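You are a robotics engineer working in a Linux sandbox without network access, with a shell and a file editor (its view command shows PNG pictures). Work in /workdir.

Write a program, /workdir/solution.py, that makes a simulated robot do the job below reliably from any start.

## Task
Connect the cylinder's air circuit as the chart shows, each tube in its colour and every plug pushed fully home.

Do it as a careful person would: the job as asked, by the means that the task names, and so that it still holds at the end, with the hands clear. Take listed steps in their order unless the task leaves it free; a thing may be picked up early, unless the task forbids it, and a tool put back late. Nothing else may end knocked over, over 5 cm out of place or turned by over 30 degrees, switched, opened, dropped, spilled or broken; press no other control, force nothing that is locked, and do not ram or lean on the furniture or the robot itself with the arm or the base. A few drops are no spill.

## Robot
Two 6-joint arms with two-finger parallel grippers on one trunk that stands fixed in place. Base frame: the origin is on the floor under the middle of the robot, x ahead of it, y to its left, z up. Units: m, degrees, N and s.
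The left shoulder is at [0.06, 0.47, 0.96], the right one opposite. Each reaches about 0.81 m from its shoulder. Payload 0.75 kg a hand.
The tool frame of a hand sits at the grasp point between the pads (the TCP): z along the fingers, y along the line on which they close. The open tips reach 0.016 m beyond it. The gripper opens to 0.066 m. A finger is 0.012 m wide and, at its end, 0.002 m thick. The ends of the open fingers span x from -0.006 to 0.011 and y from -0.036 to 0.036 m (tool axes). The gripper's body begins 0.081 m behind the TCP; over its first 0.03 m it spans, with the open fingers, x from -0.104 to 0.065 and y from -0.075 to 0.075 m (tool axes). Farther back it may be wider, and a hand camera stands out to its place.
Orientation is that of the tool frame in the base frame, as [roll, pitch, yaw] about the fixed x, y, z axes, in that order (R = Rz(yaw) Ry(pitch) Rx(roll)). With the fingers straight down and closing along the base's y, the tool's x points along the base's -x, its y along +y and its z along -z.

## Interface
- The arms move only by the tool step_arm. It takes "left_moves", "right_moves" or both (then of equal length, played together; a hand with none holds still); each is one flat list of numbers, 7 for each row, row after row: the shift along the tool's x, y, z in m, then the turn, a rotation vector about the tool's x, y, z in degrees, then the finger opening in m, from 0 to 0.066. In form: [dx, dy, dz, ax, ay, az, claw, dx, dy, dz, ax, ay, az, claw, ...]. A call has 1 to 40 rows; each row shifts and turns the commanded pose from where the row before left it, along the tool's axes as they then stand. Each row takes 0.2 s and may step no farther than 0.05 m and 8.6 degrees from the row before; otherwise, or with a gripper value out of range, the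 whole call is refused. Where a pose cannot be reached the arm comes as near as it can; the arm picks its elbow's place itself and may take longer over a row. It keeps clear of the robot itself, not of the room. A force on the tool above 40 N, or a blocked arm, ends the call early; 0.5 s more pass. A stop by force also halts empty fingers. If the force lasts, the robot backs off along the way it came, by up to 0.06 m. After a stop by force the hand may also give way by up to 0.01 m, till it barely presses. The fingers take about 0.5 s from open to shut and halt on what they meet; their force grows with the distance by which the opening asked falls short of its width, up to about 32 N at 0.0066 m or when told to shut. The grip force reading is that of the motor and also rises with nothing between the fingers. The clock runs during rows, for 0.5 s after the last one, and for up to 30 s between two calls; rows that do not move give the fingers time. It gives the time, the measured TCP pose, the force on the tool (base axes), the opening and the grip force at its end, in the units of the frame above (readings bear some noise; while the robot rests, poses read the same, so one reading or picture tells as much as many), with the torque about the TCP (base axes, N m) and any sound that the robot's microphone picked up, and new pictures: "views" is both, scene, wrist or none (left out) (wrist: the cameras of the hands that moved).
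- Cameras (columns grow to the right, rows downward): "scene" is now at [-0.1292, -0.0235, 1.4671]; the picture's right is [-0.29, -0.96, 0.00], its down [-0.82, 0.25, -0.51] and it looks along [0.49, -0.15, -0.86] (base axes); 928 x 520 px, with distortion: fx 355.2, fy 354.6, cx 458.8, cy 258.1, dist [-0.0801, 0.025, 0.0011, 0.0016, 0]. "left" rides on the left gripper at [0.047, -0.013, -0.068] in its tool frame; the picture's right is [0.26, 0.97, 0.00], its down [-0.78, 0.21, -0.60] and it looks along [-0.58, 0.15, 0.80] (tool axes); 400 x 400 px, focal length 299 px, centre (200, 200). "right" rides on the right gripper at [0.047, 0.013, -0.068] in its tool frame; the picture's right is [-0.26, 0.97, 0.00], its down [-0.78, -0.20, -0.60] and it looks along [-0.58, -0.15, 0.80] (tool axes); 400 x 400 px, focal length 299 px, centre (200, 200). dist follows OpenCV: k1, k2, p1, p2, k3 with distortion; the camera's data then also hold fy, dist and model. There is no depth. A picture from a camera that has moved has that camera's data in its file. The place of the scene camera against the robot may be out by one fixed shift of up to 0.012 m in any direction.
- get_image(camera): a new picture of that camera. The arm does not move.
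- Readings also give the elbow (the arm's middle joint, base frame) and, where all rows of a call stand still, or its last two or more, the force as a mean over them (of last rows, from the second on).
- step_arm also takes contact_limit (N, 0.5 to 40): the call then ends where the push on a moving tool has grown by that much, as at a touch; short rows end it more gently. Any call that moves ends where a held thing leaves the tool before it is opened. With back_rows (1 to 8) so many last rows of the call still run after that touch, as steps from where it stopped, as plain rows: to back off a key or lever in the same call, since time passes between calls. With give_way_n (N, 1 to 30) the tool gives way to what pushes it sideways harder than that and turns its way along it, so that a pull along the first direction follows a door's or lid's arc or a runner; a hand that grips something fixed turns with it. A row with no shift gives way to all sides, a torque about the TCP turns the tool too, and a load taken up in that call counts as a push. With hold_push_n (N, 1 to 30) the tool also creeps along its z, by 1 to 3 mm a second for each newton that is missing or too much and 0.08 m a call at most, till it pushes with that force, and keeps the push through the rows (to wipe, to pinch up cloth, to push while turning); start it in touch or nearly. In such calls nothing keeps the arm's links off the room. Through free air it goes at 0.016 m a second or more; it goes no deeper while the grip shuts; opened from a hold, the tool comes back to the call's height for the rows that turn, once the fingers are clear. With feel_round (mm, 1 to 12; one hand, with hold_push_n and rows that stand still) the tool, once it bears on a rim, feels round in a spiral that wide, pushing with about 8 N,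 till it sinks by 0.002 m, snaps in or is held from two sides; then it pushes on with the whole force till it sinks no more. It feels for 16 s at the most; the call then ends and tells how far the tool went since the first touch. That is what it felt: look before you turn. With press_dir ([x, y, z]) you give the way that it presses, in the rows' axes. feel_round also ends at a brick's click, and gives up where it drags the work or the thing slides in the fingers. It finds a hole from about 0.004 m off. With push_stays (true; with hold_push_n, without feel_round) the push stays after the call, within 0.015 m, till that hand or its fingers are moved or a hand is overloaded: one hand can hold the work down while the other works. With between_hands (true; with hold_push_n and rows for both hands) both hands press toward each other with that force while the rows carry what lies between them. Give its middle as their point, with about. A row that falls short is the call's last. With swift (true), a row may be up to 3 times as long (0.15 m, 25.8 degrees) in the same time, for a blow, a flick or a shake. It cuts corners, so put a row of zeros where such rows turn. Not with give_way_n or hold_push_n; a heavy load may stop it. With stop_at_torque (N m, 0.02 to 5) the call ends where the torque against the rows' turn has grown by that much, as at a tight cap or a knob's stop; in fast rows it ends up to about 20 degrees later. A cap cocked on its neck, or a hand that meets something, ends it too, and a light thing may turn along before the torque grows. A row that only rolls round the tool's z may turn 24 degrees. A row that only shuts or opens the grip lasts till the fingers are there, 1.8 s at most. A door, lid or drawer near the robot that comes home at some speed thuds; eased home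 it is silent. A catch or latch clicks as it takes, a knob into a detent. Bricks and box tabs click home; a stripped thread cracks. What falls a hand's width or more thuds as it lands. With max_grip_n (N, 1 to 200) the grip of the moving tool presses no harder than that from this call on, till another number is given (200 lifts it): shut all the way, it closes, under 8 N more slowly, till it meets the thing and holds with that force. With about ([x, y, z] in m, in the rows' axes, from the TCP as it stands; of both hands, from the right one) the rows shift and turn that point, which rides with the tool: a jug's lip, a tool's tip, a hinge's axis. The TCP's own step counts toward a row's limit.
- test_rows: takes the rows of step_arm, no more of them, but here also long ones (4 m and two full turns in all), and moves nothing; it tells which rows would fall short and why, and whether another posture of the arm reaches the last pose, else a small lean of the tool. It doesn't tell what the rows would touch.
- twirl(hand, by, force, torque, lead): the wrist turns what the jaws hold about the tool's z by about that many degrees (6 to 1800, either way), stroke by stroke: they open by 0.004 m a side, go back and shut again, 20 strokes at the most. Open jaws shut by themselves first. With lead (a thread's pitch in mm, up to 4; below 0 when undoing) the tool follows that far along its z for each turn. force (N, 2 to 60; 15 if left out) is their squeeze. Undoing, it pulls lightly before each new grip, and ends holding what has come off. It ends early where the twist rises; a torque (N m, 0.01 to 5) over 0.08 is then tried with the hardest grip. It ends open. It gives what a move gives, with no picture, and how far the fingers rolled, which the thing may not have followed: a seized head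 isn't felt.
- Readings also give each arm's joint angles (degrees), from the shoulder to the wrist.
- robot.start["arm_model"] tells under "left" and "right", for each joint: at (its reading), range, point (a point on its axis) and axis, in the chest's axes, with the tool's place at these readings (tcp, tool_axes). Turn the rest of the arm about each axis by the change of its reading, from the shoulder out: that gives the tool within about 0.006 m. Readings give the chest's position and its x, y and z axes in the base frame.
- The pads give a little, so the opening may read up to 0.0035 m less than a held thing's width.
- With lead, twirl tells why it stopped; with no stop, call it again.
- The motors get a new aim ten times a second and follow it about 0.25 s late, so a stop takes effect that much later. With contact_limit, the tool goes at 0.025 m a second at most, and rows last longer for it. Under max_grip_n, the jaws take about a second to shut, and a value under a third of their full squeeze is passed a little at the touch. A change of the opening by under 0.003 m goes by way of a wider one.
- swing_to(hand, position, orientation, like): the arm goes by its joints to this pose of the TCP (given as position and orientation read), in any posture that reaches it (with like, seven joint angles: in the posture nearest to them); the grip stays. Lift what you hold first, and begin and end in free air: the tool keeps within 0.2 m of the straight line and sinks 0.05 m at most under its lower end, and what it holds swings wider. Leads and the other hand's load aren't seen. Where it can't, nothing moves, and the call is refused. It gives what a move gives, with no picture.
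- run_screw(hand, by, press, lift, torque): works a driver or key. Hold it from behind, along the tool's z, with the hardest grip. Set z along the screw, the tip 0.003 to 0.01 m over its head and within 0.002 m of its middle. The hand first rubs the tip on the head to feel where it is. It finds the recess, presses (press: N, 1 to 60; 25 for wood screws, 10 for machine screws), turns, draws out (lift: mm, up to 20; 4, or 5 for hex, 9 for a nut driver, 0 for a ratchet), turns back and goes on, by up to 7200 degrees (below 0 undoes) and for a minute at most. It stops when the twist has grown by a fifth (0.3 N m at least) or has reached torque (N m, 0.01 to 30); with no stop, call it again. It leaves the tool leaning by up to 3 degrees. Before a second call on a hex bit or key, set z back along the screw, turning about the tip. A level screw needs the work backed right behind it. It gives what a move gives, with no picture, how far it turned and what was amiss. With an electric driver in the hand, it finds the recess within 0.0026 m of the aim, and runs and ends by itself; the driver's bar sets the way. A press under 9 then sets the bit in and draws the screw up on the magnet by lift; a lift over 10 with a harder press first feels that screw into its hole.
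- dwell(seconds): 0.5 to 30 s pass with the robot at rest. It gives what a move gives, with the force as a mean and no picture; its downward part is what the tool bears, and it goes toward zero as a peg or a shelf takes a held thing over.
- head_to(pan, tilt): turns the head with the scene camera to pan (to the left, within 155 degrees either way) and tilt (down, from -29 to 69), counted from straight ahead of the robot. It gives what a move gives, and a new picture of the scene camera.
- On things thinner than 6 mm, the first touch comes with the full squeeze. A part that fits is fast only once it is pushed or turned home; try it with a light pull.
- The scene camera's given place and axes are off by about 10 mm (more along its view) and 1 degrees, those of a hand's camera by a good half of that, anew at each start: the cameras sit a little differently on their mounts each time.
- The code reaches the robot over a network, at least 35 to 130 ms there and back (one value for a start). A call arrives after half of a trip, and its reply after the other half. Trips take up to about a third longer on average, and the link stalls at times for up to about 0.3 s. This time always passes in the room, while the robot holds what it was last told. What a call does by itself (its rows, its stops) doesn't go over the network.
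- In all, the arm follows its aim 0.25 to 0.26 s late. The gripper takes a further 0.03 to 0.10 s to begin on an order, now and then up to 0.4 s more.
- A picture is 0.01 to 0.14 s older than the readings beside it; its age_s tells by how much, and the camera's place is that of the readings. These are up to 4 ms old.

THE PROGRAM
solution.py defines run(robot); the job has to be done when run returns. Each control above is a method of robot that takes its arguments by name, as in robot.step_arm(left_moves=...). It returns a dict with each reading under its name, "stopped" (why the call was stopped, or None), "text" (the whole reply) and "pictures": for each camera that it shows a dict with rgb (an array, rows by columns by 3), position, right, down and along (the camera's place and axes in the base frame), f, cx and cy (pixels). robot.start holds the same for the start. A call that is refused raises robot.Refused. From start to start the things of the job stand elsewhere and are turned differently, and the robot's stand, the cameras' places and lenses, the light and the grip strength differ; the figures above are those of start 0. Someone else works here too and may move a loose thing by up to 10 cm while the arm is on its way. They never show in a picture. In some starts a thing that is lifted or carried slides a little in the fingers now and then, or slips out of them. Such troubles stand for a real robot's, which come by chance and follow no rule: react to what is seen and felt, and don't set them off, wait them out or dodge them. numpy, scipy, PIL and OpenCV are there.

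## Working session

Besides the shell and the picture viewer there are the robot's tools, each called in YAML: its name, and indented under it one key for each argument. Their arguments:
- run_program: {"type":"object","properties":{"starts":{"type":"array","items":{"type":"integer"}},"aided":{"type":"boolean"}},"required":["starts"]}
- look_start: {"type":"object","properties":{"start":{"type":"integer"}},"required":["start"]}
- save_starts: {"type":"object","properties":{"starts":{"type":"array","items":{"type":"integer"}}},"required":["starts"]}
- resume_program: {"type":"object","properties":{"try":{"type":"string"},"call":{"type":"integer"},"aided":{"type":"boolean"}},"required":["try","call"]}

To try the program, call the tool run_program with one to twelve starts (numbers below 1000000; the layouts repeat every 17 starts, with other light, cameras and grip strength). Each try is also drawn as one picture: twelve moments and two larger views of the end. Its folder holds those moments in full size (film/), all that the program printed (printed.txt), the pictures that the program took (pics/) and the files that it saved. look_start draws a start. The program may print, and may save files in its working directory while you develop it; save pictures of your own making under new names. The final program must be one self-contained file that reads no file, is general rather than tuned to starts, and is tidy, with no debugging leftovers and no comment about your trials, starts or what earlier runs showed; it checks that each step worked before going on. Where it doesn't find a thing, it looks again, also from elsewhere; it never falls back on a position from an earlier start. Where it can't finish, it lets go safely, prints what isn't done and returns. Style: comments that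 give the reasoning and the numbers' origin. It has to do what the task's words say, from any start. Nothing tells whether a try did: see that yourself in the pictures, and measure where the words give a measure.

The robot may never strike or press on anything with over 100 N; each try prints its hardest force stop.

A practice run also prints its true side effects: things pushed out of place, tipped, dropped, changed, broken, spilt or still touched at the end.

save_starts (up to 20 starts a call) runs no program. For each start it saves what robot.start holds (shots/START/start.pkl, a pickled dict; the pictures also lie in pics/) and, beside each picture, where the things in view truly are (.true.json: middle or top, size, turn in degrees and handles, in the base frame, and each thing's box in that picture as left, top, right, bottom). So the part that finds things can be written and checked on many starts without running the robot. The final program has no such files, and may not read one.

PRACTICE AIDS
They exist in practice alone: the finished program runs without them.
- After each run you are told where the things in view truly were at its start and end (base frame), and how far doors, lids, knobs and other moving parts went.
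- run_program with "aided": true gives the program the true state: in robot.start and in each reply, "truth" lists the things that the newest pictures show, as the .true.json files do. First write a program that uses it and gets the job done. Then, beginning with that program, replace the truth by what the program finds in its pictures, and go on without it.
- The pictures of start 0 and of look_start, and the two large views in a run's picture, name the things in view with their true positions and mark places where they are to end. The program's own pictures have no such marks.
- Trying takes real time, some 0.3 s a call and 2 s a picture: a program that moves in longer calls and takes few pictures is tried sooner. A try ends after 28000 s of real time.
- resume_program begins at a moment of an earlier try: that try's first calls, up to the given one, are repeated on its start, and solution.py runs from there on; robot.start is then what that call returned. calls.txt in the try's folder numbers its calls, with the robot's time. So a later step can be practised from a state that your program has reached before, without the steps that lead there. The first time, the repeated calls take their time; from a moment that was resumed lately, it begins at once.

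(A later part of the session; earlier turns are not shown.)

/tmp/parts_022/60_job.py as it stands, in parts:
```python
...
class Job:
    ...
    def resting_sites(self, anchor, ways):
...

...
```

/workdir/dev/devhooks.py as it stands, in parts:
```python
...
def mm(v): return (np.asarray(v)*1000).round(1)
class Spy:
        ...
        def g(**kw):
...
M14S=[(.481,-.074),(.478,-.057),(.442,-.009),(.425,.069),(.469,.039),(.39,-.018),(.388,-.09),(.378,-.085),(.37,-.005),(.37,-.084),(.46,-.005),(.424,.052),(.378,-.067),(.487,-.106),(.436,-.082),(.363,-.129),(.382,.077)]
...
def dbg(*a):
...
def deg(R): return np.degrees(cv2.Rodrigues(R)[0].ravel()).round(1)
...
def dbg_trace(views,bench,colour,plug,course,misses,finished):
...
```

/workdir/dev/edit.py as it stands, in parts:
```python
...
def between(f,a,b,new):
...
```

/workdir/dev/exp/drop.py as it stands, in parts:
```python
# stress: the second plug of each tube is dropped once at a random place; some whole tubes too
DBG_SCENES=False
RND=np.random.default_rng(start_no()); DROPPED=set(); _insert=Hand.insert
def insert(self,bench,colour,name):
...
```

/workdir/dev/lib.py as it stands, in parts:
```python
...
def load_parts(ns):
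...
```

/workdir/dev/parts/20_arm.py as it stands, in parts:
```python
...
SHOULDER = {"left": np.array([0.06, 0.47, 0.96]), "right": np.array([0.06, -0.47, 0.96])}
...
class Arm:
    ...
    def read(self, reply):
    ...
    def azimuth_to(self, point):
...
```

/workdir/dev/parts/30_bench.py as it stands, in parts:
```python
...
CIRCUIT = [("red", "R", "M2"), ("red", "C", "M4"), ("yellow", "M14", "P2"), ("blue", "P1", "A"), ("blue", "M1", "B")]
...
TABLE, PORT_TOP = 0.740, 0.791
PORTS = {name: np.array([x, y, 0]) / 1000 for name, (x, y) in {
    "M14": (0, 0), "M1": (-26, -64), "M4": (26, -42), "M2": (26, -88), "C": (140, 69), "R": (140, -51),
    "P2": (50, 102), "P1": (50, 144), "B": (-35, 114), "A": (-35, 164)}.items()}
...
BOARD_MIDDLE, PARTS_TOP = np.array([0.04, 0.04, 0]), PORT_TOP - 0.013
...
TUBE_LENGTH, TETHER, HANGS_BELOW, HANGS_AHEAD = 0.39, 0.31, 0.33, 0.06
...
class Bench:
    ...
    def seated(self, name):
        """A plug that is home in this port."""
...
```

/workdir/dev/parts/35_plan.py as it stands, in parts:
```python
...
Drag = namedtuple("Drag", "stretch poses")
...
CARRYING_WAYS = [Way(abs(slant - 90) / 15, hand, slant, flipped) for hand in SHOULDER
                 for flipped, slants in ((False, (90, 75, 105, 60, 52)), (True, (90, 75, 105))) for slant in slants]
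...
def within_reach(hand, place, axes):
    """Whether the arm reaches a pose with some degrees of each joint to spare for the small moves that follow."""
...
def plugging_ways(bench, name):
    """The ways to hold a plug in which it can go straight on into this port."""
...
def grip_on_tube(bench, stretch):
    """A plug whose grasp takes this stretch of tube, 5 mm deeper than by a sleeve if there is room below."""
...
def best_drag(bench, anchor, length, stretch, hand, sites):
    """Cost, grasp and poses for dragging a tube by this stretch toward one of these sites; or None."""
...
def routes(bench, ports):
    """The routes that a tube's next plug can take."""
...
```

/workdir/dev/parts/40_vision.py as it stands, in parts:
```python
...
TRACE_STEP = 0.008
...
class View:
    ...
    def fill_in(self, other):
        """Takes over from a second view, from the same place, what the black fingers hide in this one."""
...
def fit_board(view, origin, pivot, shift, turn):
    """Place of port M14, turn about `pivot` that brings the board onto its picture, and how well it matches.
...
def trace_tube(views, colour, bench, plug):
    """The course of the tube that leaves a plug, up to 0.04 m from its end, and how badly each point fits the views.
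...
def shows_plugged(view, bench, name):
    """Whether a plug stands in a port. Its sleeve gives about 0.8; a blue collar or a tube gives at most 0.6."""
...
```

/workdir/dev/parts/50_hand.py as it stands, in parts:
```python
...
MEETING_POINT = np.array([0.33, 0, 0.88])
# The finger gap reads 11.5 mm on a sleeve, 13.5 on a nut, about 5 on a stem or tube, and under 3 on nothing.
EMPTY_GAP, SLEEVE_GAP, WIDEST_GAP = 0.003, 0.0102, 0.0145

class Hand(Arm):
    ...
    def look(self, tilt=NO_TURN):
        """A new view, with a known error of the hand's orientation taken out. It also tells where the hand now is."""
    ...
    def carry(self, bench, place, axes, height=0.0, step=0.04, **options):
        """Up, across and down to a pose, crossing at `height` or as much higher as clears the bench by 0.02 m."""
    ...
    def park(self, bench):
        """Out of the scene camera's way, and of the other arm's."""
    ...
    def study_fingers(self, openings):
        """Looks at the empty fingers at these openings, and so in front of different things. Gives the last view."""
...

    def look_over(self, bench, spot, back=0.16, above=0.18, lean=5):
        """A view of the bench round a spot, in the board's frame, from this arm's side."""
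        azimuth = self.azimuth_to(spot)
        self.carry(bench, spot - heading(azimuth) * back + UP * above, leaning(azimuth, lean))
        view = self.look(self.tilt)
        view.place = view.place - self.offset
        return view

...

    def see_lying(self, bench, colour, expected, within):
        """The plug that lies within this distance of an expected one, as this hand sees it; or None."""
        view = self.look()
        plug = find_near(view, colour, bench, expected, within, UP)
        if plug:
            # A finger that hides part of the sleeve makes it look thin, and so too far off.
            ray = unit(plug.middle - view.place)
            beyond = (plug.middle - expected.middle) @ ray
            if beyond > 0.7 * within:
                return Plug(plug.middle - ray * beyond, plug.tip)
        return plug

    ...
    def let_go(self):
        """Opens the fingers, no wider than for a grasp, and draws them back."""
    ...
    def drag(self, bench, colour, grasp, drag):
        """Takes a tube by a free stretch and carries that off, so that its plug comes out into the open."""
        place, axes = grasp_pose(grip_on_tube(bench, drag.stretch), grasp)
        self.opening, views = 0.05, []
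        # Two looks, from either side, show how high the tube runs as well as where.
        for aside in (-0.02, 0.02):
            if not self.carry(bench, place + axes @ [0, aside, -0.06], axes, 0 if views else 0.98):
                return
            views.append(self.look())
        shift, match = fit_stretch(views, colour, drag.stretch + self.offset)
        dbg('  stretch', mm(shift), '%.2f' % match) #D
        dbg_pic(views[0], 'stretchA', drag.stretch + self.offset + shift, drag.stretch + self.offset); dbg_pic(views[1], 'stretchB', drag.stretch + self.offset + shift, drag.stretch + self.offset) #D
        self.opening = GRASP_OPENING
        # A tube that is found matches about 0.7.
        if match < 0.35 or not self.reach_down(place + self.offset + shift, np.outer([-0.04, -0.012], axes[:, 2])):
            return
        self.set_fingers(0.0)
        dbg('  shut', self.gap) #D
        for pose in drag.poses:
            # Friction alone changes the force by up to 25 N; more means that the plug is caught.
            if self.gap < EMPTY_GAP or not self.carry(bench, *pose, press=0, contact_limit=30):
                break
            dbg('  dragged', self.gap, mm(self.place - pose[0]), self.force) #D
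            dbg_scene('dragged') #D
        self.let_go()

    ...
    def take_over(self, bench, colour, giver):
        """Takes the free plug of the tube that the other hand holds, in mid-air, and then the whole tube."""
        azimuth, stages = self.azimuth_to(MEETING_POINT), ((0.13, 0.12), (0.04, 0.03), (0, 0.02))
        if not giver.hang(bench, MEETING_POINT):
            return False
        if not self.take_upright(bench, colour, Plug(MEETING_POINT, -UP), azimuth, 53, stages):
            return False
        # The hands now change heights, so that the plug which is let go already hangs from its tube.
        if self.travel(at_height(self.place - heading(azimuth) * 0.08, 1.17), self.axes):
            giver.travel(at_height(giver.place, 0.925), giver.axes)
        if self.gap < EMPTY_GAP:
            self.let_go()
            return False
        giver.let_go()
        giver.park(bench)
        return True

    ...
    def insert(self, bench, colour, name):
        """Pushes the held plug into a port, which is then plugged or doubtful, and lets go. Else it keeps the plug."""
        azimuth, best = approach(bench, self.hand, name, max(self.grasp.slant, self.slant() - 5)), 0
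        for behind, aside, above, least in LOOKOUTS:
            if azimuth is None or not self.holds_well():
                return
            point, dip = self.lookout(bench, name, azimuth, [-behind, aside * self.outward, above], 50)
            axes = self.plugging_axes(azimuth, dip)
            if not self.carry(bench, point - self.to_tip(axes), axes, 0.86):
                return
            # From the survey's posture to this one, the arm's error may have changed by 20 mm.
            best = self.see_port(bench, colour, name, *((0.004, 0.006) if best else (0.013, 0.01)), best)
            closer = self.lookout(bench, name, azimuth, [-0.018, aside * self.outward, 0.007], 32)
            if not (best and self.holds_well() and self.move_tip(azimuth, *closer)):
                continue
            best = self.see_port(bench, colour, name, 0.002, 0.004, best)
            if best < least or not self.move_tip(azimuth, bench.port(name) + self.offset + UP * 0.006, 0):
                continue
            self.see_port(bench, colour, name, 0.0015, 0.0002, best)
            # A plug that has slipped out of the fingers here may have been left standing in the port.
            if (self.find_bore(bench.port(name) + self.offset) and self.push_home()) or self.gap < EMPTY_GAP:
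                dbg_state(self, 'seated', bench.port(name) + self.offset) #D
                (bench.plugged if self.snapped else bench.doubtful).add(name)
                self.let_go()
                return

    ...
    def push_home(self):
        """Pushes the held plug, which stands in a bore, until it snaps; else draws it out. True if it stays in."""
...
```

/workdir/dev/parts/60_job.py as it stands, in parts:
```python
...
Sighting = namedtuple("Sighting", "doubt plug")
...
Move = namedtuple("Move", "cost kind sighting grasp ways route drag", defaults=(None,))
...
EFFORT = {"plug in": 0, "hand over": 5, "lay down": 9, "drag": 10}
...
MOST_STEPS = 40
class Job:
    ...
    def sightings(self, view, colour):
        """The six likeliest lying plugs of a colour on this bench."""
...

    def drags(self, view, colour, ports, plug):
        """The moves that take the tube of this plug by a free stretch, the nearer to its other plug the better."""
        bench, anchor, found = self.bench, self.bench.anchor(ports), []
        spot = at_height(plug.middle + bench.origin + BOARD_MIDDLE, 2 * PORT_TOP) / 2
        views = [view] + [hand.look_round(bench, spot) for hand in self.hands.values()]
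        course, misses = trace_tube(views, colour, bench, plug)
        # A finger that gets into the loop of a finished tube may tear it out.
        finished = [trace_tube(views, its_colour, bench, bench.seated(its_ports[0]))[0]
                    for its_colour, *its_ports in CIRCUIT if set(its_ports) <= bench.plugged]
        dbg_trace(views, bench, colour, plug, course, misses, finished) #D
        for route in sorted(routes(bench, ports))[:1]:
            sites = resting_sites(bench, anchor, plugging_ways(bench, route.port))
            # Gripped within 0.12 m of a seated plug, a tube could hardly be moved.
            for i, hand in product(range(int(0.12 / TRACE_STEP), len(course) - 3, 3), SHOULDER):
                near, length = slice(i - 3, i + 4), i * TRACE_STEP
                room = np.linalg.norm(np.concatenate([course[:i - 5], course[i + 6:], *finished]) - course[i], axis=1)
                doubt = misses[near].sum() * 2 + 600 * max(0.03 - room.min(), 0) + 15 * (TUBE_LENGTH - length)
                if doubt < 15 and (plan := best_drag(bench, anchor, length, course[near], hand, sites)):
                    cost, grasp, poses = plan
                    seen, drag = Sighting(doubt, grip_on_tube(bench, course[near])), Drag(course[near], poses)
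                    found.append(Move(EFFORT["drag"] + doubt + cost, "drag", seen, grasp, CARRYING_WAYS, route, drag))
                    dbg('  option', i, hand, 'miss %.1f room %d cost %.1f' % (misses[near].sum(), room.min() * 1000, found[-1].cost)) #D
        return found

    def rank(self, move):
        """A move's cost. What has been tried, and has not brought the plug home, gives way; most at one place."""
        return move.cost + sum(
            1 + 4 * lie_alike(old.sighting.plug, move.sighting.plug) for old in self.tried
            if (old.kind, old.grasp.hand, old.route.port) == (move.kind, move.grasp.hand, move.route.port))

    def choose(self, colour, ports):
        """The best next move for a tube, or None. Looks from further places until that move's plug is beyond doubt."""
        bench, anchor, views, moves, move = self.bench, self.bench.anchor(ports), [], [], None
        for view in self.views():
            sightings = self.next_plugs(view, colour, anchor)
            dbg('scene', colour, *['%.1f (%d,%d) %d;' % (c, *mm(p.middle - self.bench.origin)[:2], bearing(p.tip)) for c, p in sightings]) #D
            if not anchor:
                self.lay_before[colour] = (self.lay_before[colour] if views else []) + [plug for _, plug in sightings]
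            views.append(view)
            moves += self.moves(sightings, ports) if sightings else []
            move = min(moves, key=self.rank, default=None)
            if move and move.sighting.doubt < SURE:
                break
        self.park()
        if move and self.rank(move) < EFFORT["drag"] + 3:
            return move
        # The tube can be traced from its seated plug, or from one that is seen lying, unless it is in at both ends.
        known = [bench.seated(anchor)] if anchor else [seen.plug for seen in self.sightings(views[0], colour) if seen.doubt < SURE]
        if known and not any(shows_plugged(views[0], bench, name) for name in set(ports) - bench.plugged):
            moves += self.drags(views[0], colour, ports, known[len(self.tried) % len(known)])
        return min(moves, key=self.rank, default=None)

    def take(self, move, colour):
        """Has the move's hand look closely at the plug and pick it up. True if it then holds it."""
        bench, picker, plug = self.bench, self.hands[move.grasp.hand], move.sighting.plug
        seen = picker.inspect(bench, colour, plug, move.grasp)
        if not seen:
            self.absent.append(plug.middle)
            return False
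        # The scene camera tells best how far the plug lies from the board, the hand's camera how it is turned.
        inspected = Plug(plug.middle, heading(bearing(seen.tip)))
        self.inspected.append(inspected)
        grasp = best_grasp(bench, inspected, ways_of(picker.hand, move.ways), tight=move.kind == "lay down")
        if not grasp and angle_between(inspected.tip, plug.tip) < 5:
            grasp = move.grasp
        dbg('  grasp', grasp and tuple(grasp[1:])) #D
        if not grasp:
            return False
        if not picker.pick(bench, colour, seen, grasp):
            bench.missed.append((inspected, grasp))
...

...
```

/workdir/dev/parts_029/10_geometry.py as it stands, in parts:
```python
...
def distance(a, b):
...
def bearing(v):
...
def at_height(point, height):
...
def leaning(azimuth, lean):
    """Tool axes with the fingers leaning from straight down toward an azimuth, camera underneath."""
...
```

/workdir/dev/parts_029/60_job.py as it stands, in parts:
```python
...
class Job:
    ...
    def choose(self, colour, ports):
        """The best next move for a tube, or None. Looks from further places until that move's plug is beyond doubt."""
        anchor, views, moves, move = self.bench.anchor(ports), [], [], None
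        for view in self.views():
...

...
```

View /tmp/m.png

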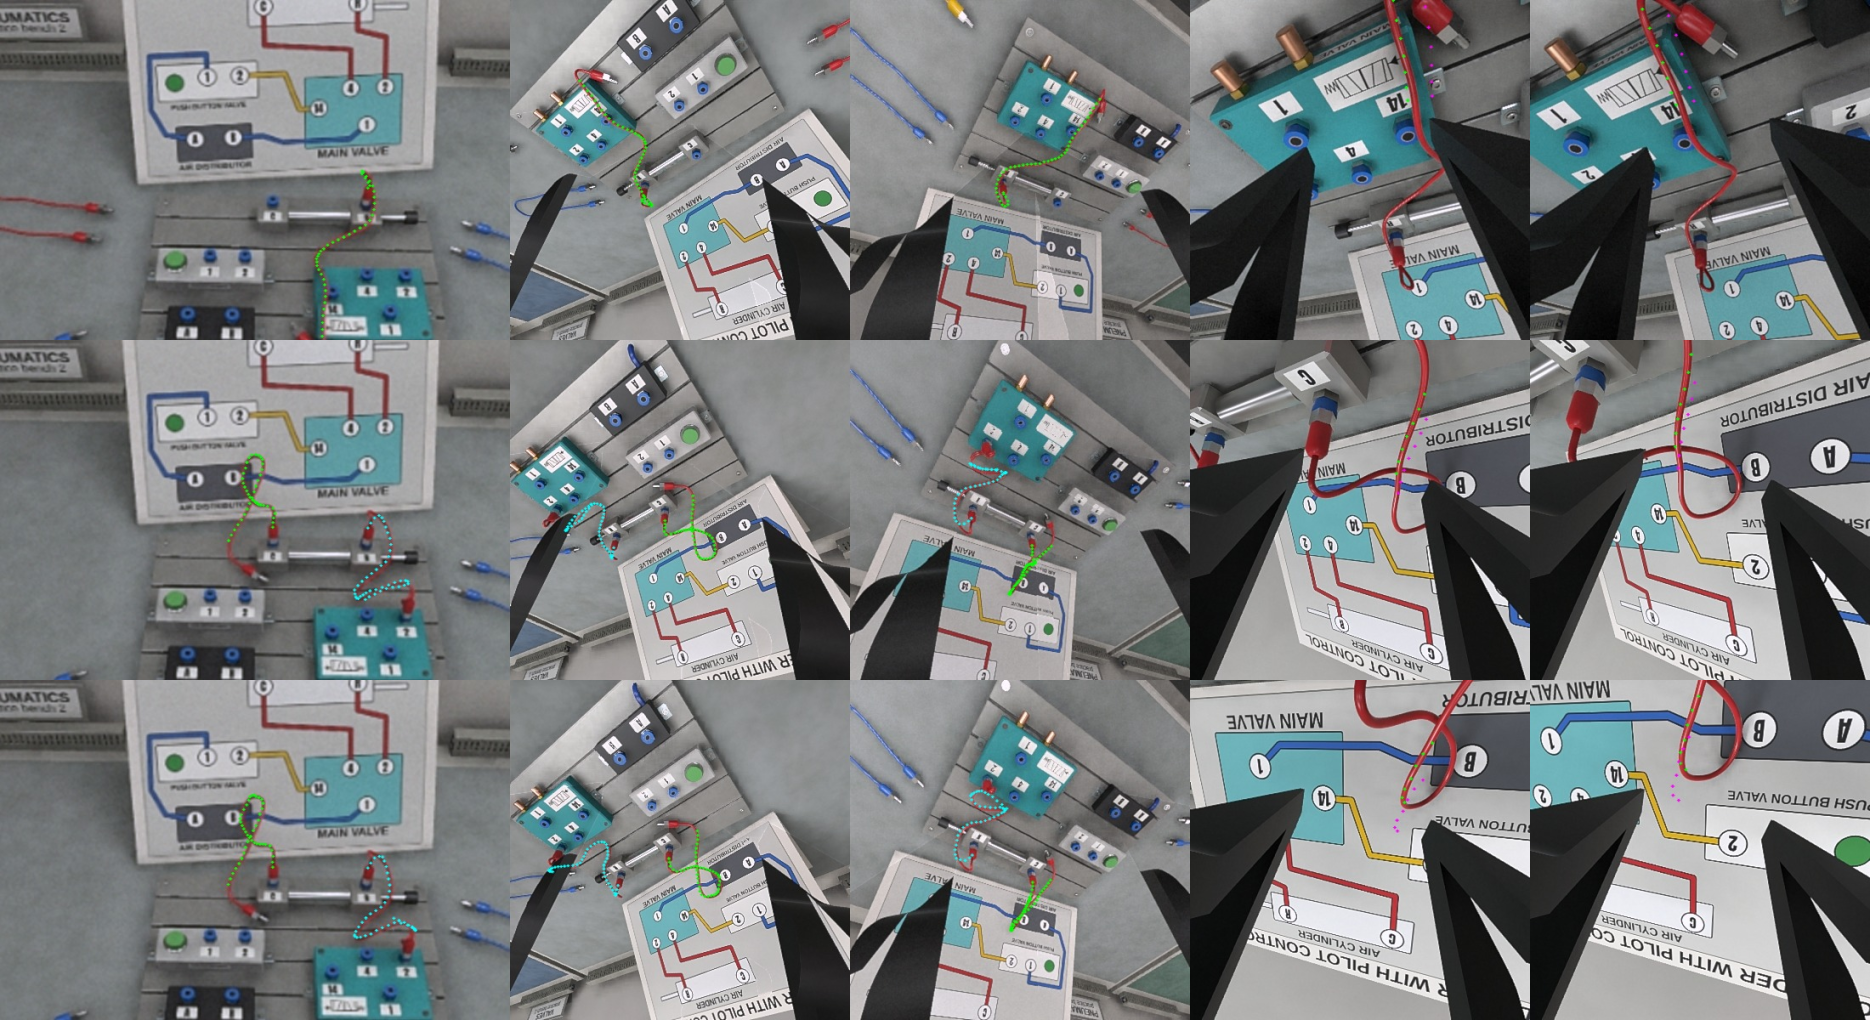

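```bash
cd /workdir; grep -v "shift\|  near\|  held" runs/030_start129/dbg.txt | awk '$1>=204 && $1<=262' | cut -c1-200; echo ......; grep -n "pop\|!!" runs/030_start114/dbg.txt | grep -v "out of reach" | cut -c1-210 | head -20; echo; grep -h -A1 "  stretch" runs/030*/dbg.txt | grep -v "^--" | paste - - | awk '{print}' | grep -v shut | awk '{print $0}' | sed 's/  */ /g' | cut -c1-110 | awk '{ if ($0 ~ /down/) {} else print }' | head -40
```

```text
204 chart 0.41 [252.  52. -51.] -12 M14 0.00 M1 0.22 M4 0.00 M2* 0.78 C* 0.77 R* 0.76 P2 0.00 P1 0.19 B 0.31 A 0.32
204 scene red 0.0 (85,369) 110; 29.2 (103,-97) 100; 15.8 (114,-158) -170;
204 MOVE red plug in left M4 0.7 ('left', 55, False, -10, 0, 0, 0.026, 0.003) [ 85.2 369.7 -44.7] None
206   grasp ('left', 58, False, -10, 0, 0, 0.026, 0.003)
211   down [ 0.3 -0.4  1.7] [-4.7  1.4  5.8]
215 DROP M4 [230.  314.4  61.3]
221 chart 0.41 [252.  52. -51.] -12 M14 0.00 M1 0.22 M4 0.00 M2* 0.78 C* 0.78 R* 0.75 P2 0.00 P1 0.14 B 0.31 A 0.32
221 scene red 0.0 (292,346) 100; 29.6 (103,-97) 100; 16.0 (114,-158) -170;
223 scene red 5.8 (209,-123) 150; 0.0 (231,18) 170; 26.3 (198,217) 70; 3.0 (247,108) 100;
225 scene red 0.0 (288,341) 100; 0.0 (241,84) -59;
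230 scene red 0.0 (294,340) 100; 0.0 (215,-42) -140; 0.0 (237,130) 29; 0.0 (84,-71) 119; 0.0 (245,153) -160; 4.5 (55,-88) -149;
240   round [ 4.7  2.2 -1. ] [-0.3  1.2 -0.2] 0.63
243   round [24.5 25.3 -5.9] [-4.3  1.2 -1.8] 0.18
243   trace miss 9.0 end [-75.8  93.8 215.7] to true plug 295.6
243 MOVE red lay down right M4 38.2 ('right', 90, False, 0, -24, 0.0255, 0.014, 0) [ 84.7 -71.2 -28.7] None
249 chart 0.41 [252.  52. -51.] -12 M14 0.00 M1 0.22 M4 0.00 M2* 0.78 C* 0.78 R* 0.75 P2 0.00 P1 0.15 B 0.31 A 0.31
249 scene red 0.0 (292,348) 100; 16.5 (124,-159) -90; 31.1 (108,-104) 90;
251 scene red 0.0 (229,-131) -30; 10.8 (254,18) -10; 21.3 (163,195) -140; 1.5 (239,115) 110;
253 scene red 0.0 (285,341) 100; 4.6 (246,76) -59;
258 scene red 0.0 (203,106) -140; 0.0 (296,341) 90; 0.0 (205,-42) -149; 3.8 (53,-92) -140; 0.0 (244,151) -160; 36.5 (79,-70) 130;
260 scene red 0.0 (202,-3) -140; 11.5 (103,-84) 100; 16.7 (110,-158) -109; 17.4 (174,-140) 29; 8.7 (258,43) 29; 18.4 (117,-124) -69;
......
177:337 !! step_arm t 564.1 stopped: stopped in row 1 (left hand): the force on the tool passed its limit at 40 N (the readings are from after the stop); the commanded pose is now the measured one [([0.494, 0.0
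794:1640 !! step_arm t 2846.2 stopped: stopped in row 14 (right hand): the force on the tool passed its limit at 43 N (the readings are from after the stop); the commanded pose is now the measured one [([0.3856
796:1641 !! step_arm t 2847.9 stopped: stopped in row 5 (right hand): the arm was blocked; the commanded pose is now the measured one [([0.4065, -0.1738, 0.8739], [1.4, 9.3, -4.1], [39.1, 26.1, 0.0, 89.5, 3.6, 
797:1643    heard: pop
798:1644 !! step_arm t 2851.2 stopped: stopped in row 4 (right hand): the force on the tool passed its limit at 40 N (the readings are from after the stop); the commanded pose is now the measured one [([0.3812,
799:1645 !! swing_to t 2852.7 stopped: stopped (right hand): the force on the tool passed its limit at 48 N (the readings are from after the stop); the commanded pose is now the measured one []
802:1648 !! step_arm t 2855.8 stopped: stopped in row 4 (right hand): the force on the tool passed its limit at 40 N (the readings are from after the stop); the commanded pose is now the measured one [([0.3304,
803:1649    heard: pop
974:2071    heard: pop

1359 stretch [-18.6 -15.5 -21.1] 0.30	1363 chart 0.42 [232. 48. -51.] 4 M14* 0.80 M1* 0.86 M4* 0.85 M2* 0.91 C
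1381 stretch [10.4 -8.1 0.9] 0.24	1385 chart 0.42 [232. 44. -51.] 6 M14* 0.80 M1* 0.87 M4* 0.85 M2* 0.91 C* 0.
1606 stretch [-7.6 20.2 6.6] 0.26	1610 chart 0.42 [232. 48. -51.] 4 M14* 0.81 M1* 0.85 M4* 0.87 M2* 0.83 C* 0.
2177 stretch [ 27.8 6.1 -26.9] 0.34	2181 chart 0.42 [232. 44. -51.] 6 M14* 0.18 M1* 0.86 M4* 0.88 M2 0.36 C* 0
2994 stretch [-3.2 -6.3 -1.9] 0.02	2998 chart 0.43 [232. 44. -51.] 6 M14 0.18 M1* 0.85 M4* 0.88 M2 0.35 C* 0.8
3016 stretch [-1.3 -0.6 0.2] 0.01	3020 chart 0.42 [232. 44. -51.] 6 M14 0.18 M1* 0.85 M4* 0.87 M2 0.36 C* 0.80
3038 stretch [-2. -2.8 -1.1] 0.01	3042 chart 0.42 [232. 44. -51.] 6 M14 0.18 M1* 0.86 M4* 0.88 M2 0.36 C* 0.80
3379 stretch [-14.4 14. -14.4] 0.19	3383 chart 0.42 [232. 44. -51.] 6 M14 0.19 M1* 0.83 M4* 0.87 M2 0.03 C* 0.
3406 stretch [ 6.6 -31.5 -0.8] 0.32	3410 chart 0.42 [232. 44. -51.] 6 M14 0.20 M1* 0.84 M4* 0.87 M2 0.03 C* 0.
3433 stretch [-9. 12.4 -9.9] 0.13	3437 chart 0.42 [232. 48. -51.] 4 M14 0.19 M1* 0.84 M4* 0.87 M2 0.03 C* 0.84
3328 stretch [-3.4 -8.5 4.3] 0.29	3332 chart 0.41 [252. 52. -51.] -12 M14 0.00 M1 0.22 M4 0.00 M2* 0.79 C* 0.7
3576 stretch [ 22.2 -15. -14. ] 0.18	3580 chart 0.41 [252. 52. -51.] -12 M14 0.00 M1 0.23 M4 0.00 M2* 0.79 C* 
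3608 stretch [ 5.1 -11.5 7.9] 0.21	3612 chart 0.41 [252. 52. -51.] -12 M14 0.00 M1 0.22 M4 0.00 M2* 0.79 C* 0.
3640 stretch [ -8. -4.8 -12.5] 0.15	3644 chart 0.41 [252. 52. -51.] -12 M14 0.00 M1 0.23 M4 0.00 M2* 0.79 C* 0
3737 stretch [ 1.8 8.2 -4.2] 0.12	3741 chart 0.41 [252. 52. -51.] -12 M14 0.00 M1 0.22 M4 0.00 M2* 0.79 C* 0.8
3769 stretch [12.1 4.6 8.2] 0.14	3773 chart 0.41 [252. 52. -51.] -12 M14 0.00 M1 0.22 M4 0.00 M2* 0.79 C* 0.79
3801 stretch [ 21.6 -2.7 -12.8] 0.15	3805 chart 0.41 [252. 52. -51.] -12 M14 0.00 M1 0.23 M4 0.00 M2* 0.79 C* 
3909 stretch [11. 5.3 -8.1] 0.17	3913 chart 0.41 [252. 52. -51.] -12 M14 0.00 M1 0.23 M4 0.00 M2* 0.79 C* 0.79
3941 stretch [-3.9 -0.8 -6.9] 0.06	3945 chart 0.41 [252. 52. -51.] -12 M14 0.00 M1 0.23 M4 0.00 M2* 0.79 C* 0.
3964 stretch [ -4. -13.3 9.3] 0.27	3968 chart 0.41 [252. 52. -51.] -12 M14 0.00 M1 0.22 M4 0.00 M2* 0.79 C* 0.
3987 stretch [-10.2 -15.8 15.6] 0.30	3991 chart 0.41 [252. 52. -51.] -12 M14 0.00 M1 0.23 M4 0.00 M2* 0.79 C* 
4119 stretch [ 2.5 7.5 -5.7] 0.17	4123 chart 0.41 [252. 52. -51.] -12 M14 0.00 M1 0.22 M4 0.00 M2* 0.79 C* 0.7
4743 stretch [-16.6 -26.1 3. ] 0.30	4747 chart 0.41 [252. 52. -51.] -12 M14 0.00 M1 0.23 M4 0.00 M2* 0.79 C* 0
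```

```bash
cd /workdir; grep -v "shift\|  near\|scene \|option" runs/030_start114/dbg.txt | awk '$1>=1610 && $1<=1652' | cut -c1-230; grep -h "  round" runs/030_start129/dbg.txt | awk '{print $NF}' | sort -n | uniq -c | tr '\n' ';'; cd runs; python3 - <<'E'
import cv2,numpy as np,glob,re
def near(run,n,tag):
    fs=sorted((abs(int(re.search(r'/d(\d+)_',f).group(1))-n),f) for f in glob.glob('%s/d*_%s.jpg'%(run,tag))); return cv2.imread(fs[0][1])
rows=[near('030_start129',243,'trace'),near('030_start114',1630,'trace'),near('030_start129',3604,'trace')]
rows[0]=np.hstack([rows[0],near('030_start114',1632,'near')])
rows[1]=np.hstack([rows[1],near('030_start114',1634,'near')])
rows[2]=np.hstack([rows[2],near('030_start129',3608,'stretchA')])
cv2.imwrite('/tmp/m.png',np.vstack(rows))
E
```

```text
1610 chart 0.42 [232.  48. -51.] 4 M14* 0.81 M1* 0.85 M4* 0.87 M2* 0.83 C* 0.82 R* 0.85 P2* 0.79 P1* 0.85 B 0.59 A* 0.87
1617   round [-0.5  6.1  1.9] [-1.   1.7 -2.2] 0.48
1624   round [ 18.9 -15.9 -14.4] [-0.5 -0.7 -3.1] 0.51
1624   trace miss 5.3 end [  44.4 -112.1   10.2] to true plug 82.4
1624 MOVE blue lay down right B 16.0 ('right', 90, False, 0, 0, 0.0255, 0.014, 0.002) [ 45.6 -15.   -6.7] None
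1626   grasp ('right', 90, False, 0, 0, 0.0255, 0.014, 0.002)
1637   down [-1.2 -0.2 -3. ] [-0.3  1.3  2.8]
1639   put down (array([  69.8, -327.1]), -70) 0.0033
1640 !! step_arm t 2846.2 stopped: stopped in row 14 (right hand): the force on the tool passed its limit at 43 N (the readings are from after the stop); the commanded pose is now the measured one [([0.3856, -0.177, 0.8689], [-2.0
1640   put down (array([ 154. , -278.5]), -50) 0.0033
1641 !! step_arm t 2847.9 stopped: stopped in row 5 (right hand): the arm was blocked; the commanded pose is now the measured one [([0.4065, -0.1738, 0.8739], [1.4, 9.3, -4.1], [39.1, 26.1, 0.0, 89.5, 3.6, 64.5, -101.9])]
1643    heard: pop
1644 !! step_arm t 2851.2 stopped: stopped in row 4 (right hand): the force on the tool passed its limit at 40 N (the readings are from after the stop); the commanded pose is now the measured one [([0.3812, -0.188, 0.9593], [-2.2,
1645 !! swing_to t 2852.7 stopped: stopped (right hand): the force on the tool passed its limit at 48 N (the readings are from after the stop); the commanded pose is now the measured one []
1647 chart 0.43 [232.  44. -51.] 6 M14* 0.00 M1* 0.86 M4* 0.86 M2* 0.25 C* 0.88 R* 0.84 P2* 0.78 P1* 0.86 B 0.60 A* 0.88
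1647 RECHECK M2 [Way(cost=0.0, hand='right', slant=55, flipped=False)]
1648 !! step_arm t 2855.8 stopped: stopped in row 4 (right hand): the force on the tool passed its limit at 40 N (the readings are from after the stop); the commanded pose is now the measured one [([0.3304, -0.1793, 0.9665], [0.9,
1649    heard: pop
      1 0.14;      1 0.15;      2 0.16;      5 0.17;     12 0.18;     10 0.19;      9 0.20;     22 0.21;      6 0.22;      5 0.23;      1 0.24;      1 0.51;      1 0.58;      9 0.60;     50 0.61;     39 0.62;     52 0.63;     43 0.64;     24 0.65;      1 0.67;
```

View /tmp/m.png

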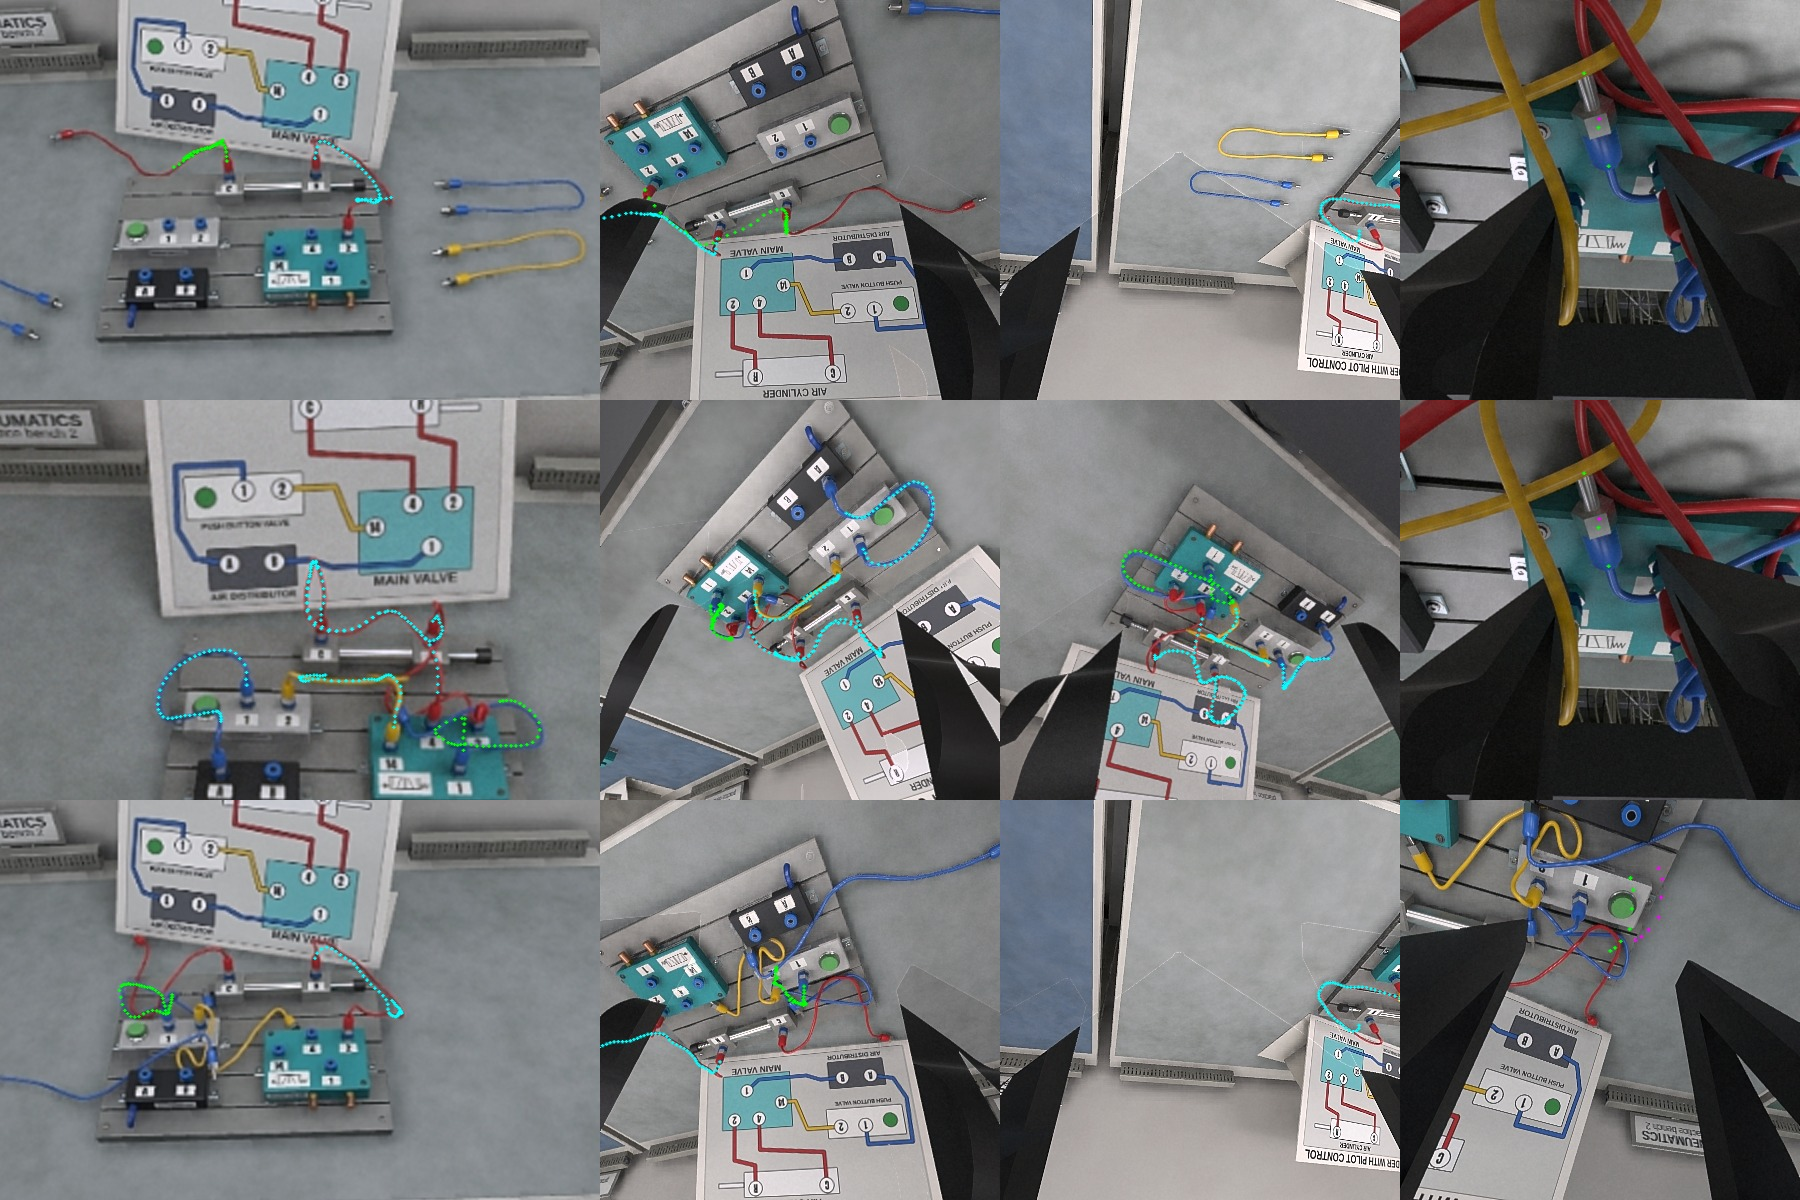

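```bash
cd /workdir; python3 - <<'E'
import sys; sys.path.insert(0,'dev'); from edit import *
sub('50_hand.py','''# The finger gap reads 11.5 mm on a sleeve, 13.5 on a nut, about 5 on a stem or tube, and under 3 on nothing.
EMPTY_GAP, SLEEVE_GAP, WIDEST_GAP = 0.003, 0.0102, 0.0145''','''# The finger gap reads 0 mm on nothing, 1 to 3 on a tube, about 5 on a stem, 11.5 on a sleeve and 13.5 on a nut.
EMPTY_GAP, TUBE_GAP, SLEEVE_GAP, WIDEST_GAP = 0.0005, 0.003, 0.0102, 0.0145''')
sub('50_hand.py','''        if self.gap < EMPTY_GAP:
            self.let_go()''','''        if self.gap < TUBE_GAP:
            self.let_go()''')
sub('50_hand.py','self.push_home()) or self.gap < EMPTY_GAP:','self.push_home()) or self.gap < TUBE_GAP:')
between('50_hand.py','    def look_over','    def see_lying','''    def look_over(self, bench, spot, far=0.24):
        """A view of the bench round a spot, in the board's frame, from as steeply above as this arm reaches."""
        azimuth = self.azimuth_to(spot)
        # The camera looks 36 degrees farther ahead than the fingers point.
        poses = [(spot - leaning(azimuth, lean + 36)[:, 2] * far, leaning(azimuth, lean)) for lean in (5, 12, 19, 26)]
        self.carry(bench, *next((pose for pose in poses if within_reach(self.hand, *pose)), poses[-1]))
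        view = self.look(self.tilt)
        view.place = view.place - self.offset
        return view

    def look_round(self, bench, spot):
        """Like look_over, but from so far that the whole board shows, by which the view is made exact; or None."""
        view = self.look_over(bench, spot, 0.36)
        view.fill_in(self.study_fingers((0.0,)))
        self.park(bench)
        origin, turn, match = fit_board(view, bench.origin, view.place, 0.012, 2)
        dbg('  round', mm(origin - bench.origin), deg(turn), '%.2f' % match) #D
        view.place, view.axes = view.place + bench.origin - origin, turn.T @ view.axes
        # The board matches about 0.6, and less the more of its ports are plugged.
        return view if match > 0.35 else None

''')
sub('50_hand.py','place + axes @ [0, aside, -0.06]','place + axes @ [0.02, aside, -0.055]')
sub('50_hand.py','''        # A tube that is found matches about 0.7.
        if match < 0.35 or''','''        # A tube that is found matches about 0.5.
        if match < 0.3 or''')
between('60_job.py','    def drags','    def rank','''    def drags(self, course, misses, finished, ports):
        """The moves that take a traced tube by a free stretch, the nearer to its end the better."""
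        bench, anchor, found = self.bench, self.bench.anchor(ports), []
        for route in sorted(routes(bench, ports))[:1]:
            sites = resting_sites(bench, anchor, plugging_ways(bench, route.port))
            # Gripped within 0.12 m of a seated plug, a tube could hardly be moved.
            for i, hand in product(range(int(0.12 / TRACE_STEP), len(course) - 3, 3), SHOULDER):
                near, length = slice(i - 3, i + 4), i * TRACE_STEP
                # A finger that gets into the loop of a finished tube may tear it out.
                room = np.linalg.norm(np.concatenate([course[:i - 5], course[i + 6:], *finished]) - course[i], axis=1)
                doubt = 2 * misses[near].sum() + 600 * max(0.03 - room.min(), 0) + 15 * (TUBE_LENGTH - length)
                if doubt < 15 and (plan := best_drag(bench, anchor, length, course[near], hand, sites)):
                    cost, grasp, poses = plan
                    seen, drag = Sighting(doubt, grip_on_tube(bench, course[near])), Drag(course[near], poses)
                    found.append(Move(EFFORT["drag"] + doubt + cost, "drag", seen, grasp, CARRYING_WAYS, route, drag))
                    dbg('  option', i, hand, 'miss %.1f room %d cost %.1f' % (misses[near].sum(), room.min() * 1000, found[-1].cost)) #D
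        return found

    def with_trace(self, moves, view, colour, ports):
        """These moves and the drags, once the tube is traced from its seated plug or from one that is seen lying."""
        bench, anchor = self.bench, self.bench.anchor(ports)
        known = [bench.seated(anchor)] if anchor else [plug for doubt, plug in self.sightings(view, colour) if not doubt]
        # A tube that may be in at both ends is not pulled at.
        if not known or any(shows_plugged(view, bench, name) for name in set(ports) - bench.plugged):
            return moves
        plug = known[len(self.tried) % len(known)]
        spot = at_height((plug.middle + bench.origin + BOARD_MIDDLE) / 2, PORT_TOP)
        views = [view, *filter(None, [hand.look_round(bench, spot) for hand in self.hands.values()])]
        course, misses = trace_tube(views, colour, bench, plug)
        finished = [trace_tube(views, its_colour, bench, bench.seated(its_ports[0]))[0]
                    for its_colour, *its_ports in CIRCUIT if set(its_ports) <= bench.plugged]
        dbg_trace(views, bench, colour, plug, course, misses, finished) #D
        if anchor:
            # What lies far from the tube's end is hardly its plug.
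            moves = [move._replace(cost=move.cost + 15 * (distance(move.sighting.plug.middle, course[-1]) > 0.09))
                     for move in moves]
        return moves + self.drags(course, misses, finished, ports)

''')
between('60_job.py','        if move and self.rank(move) < EFFORT["drag"] + 3:','    def take(','''        # A plug that the scene camera shows plainly, and that is not hard to get, needs no trace.
        if len(views) > 1 or self.rank(move) > EFFORT["drag"] + 3:
            moves = self.with_trace(moves, views[0], colour, ports)
        return min(moves, key=self.rank, default=None)

''')
sub('60_job.py','bench, anchor, views, moves, move = self.bench, self.bench.anchor(ports), [], [], None','anchor, views, moves, move = self.bench.anchor(ports), [], [], None')
s=open('dev/exp/drop.py').read()
s=s.replace('DBG_SCENES=False\nRND','DBG_SCENES=False; MOST_STEPS=13\nRND',1)
open('dev/exp/drop.py','w').write(s)
s=open('dev/seq.py').read()
s=s.replace("g=re.search(r'dragged ([\\d.]+)',T); r='+' if g and float(g[1])>0.003 else '~' if g else '0' if ' shut ' in T else '?'","g=re.findall(r'dragged ([\\d.]+)',T); r='+' if len(g)==3 and float(g[-1])>0.0005 else '~' if g else '0' if ' shut ' in T else '^' if ' down [' in T else '?'")
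open('dev/seq.py','w').write(s)
E
dev/build.sh dev exp/drop.py; python3 dev/names.py; grep -c "\^' if ' down" dev/seq.py; python3 - <<'E'
import sys; sys.path.insert(0,'/workdir/dev'); from lib import *
ns={}; load_parts(ns); globals().update({k:v for k,v in ns.items() if not k.startswith('__')})
for m in M14S:
    o=np.r_[m,PORT_TOP]; row=[]
    for h in SHOULDER:
        for name in ('C','R','A','M1'):
            spot=(o+PORTS[name]+o+BOARD_MIDDLE)/2; az=bearing(spot-SHOULDER[h])
            row.append(next((l for l in (5,12,19,26) if within_reach(h,spot-leaning(az,l+36)[:,2]*0.36,leaning(az,l))),None))
    print(m,row)
E
```

```text
undefined set() unused {'__getattr__', 'dbg_seated', 'plugs', 'LOG', 'dump_pics', 'M14S', 'dbg_touch', 'said', 'snap'}
2
(0.481, -0.074) [5, 5, 5, 5, 5, 5, 5, 5]
(0.478, -0.057) [5, 5, 5, 5, 5, 5, 5, 5]
(0.442, -0.009) [5, 5, 5, 5, 5, 5, 5, 5]
(0.425, 0.069) [5, 5, 5, 5, 5, 5, 5, 5]
(0.469, 0.039) [5, 5, 5, 5, 5, 5, 5, 5]
(0.39, -0.018) [5, 5, 5, 5, 5, 5, 5, 5]
(0.388, -0.09) [5, 5, 5, 5, 5, 5, 5, 5]
(0.378, -0.085) [5, 5, 5, 5, 5, 5, 5, 5]
(0.37, -0.005) [5, 5, 5, 5, 5, 5, 5, 5]
(0.37, -0.084) [5, 5, 5, 5, 5, 5, 5, 5]
(0.46, -0.005) [5, 5, 5, 5, 5, 5, 5, 5]
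(0.424, 0.052) [5, 5, 5, 5, 5, 5, 5, 5]
(0.378, -0.067) [5, 5, 5, 5, 5, 5, 5, 5]
(0.487, -0.106) [5, 12, 5, 5, 5, 5, 5, 5]
(0.436, -0.082) [5, 5, 5, 5, 5, 5, 5, 5]
(0.363, -0.129) [5, 5, 5, 5, 5, 5, 5, 5]
(0.382, 0.077) [5, 5, 5, 5, 5, 5, 5, 5]
```

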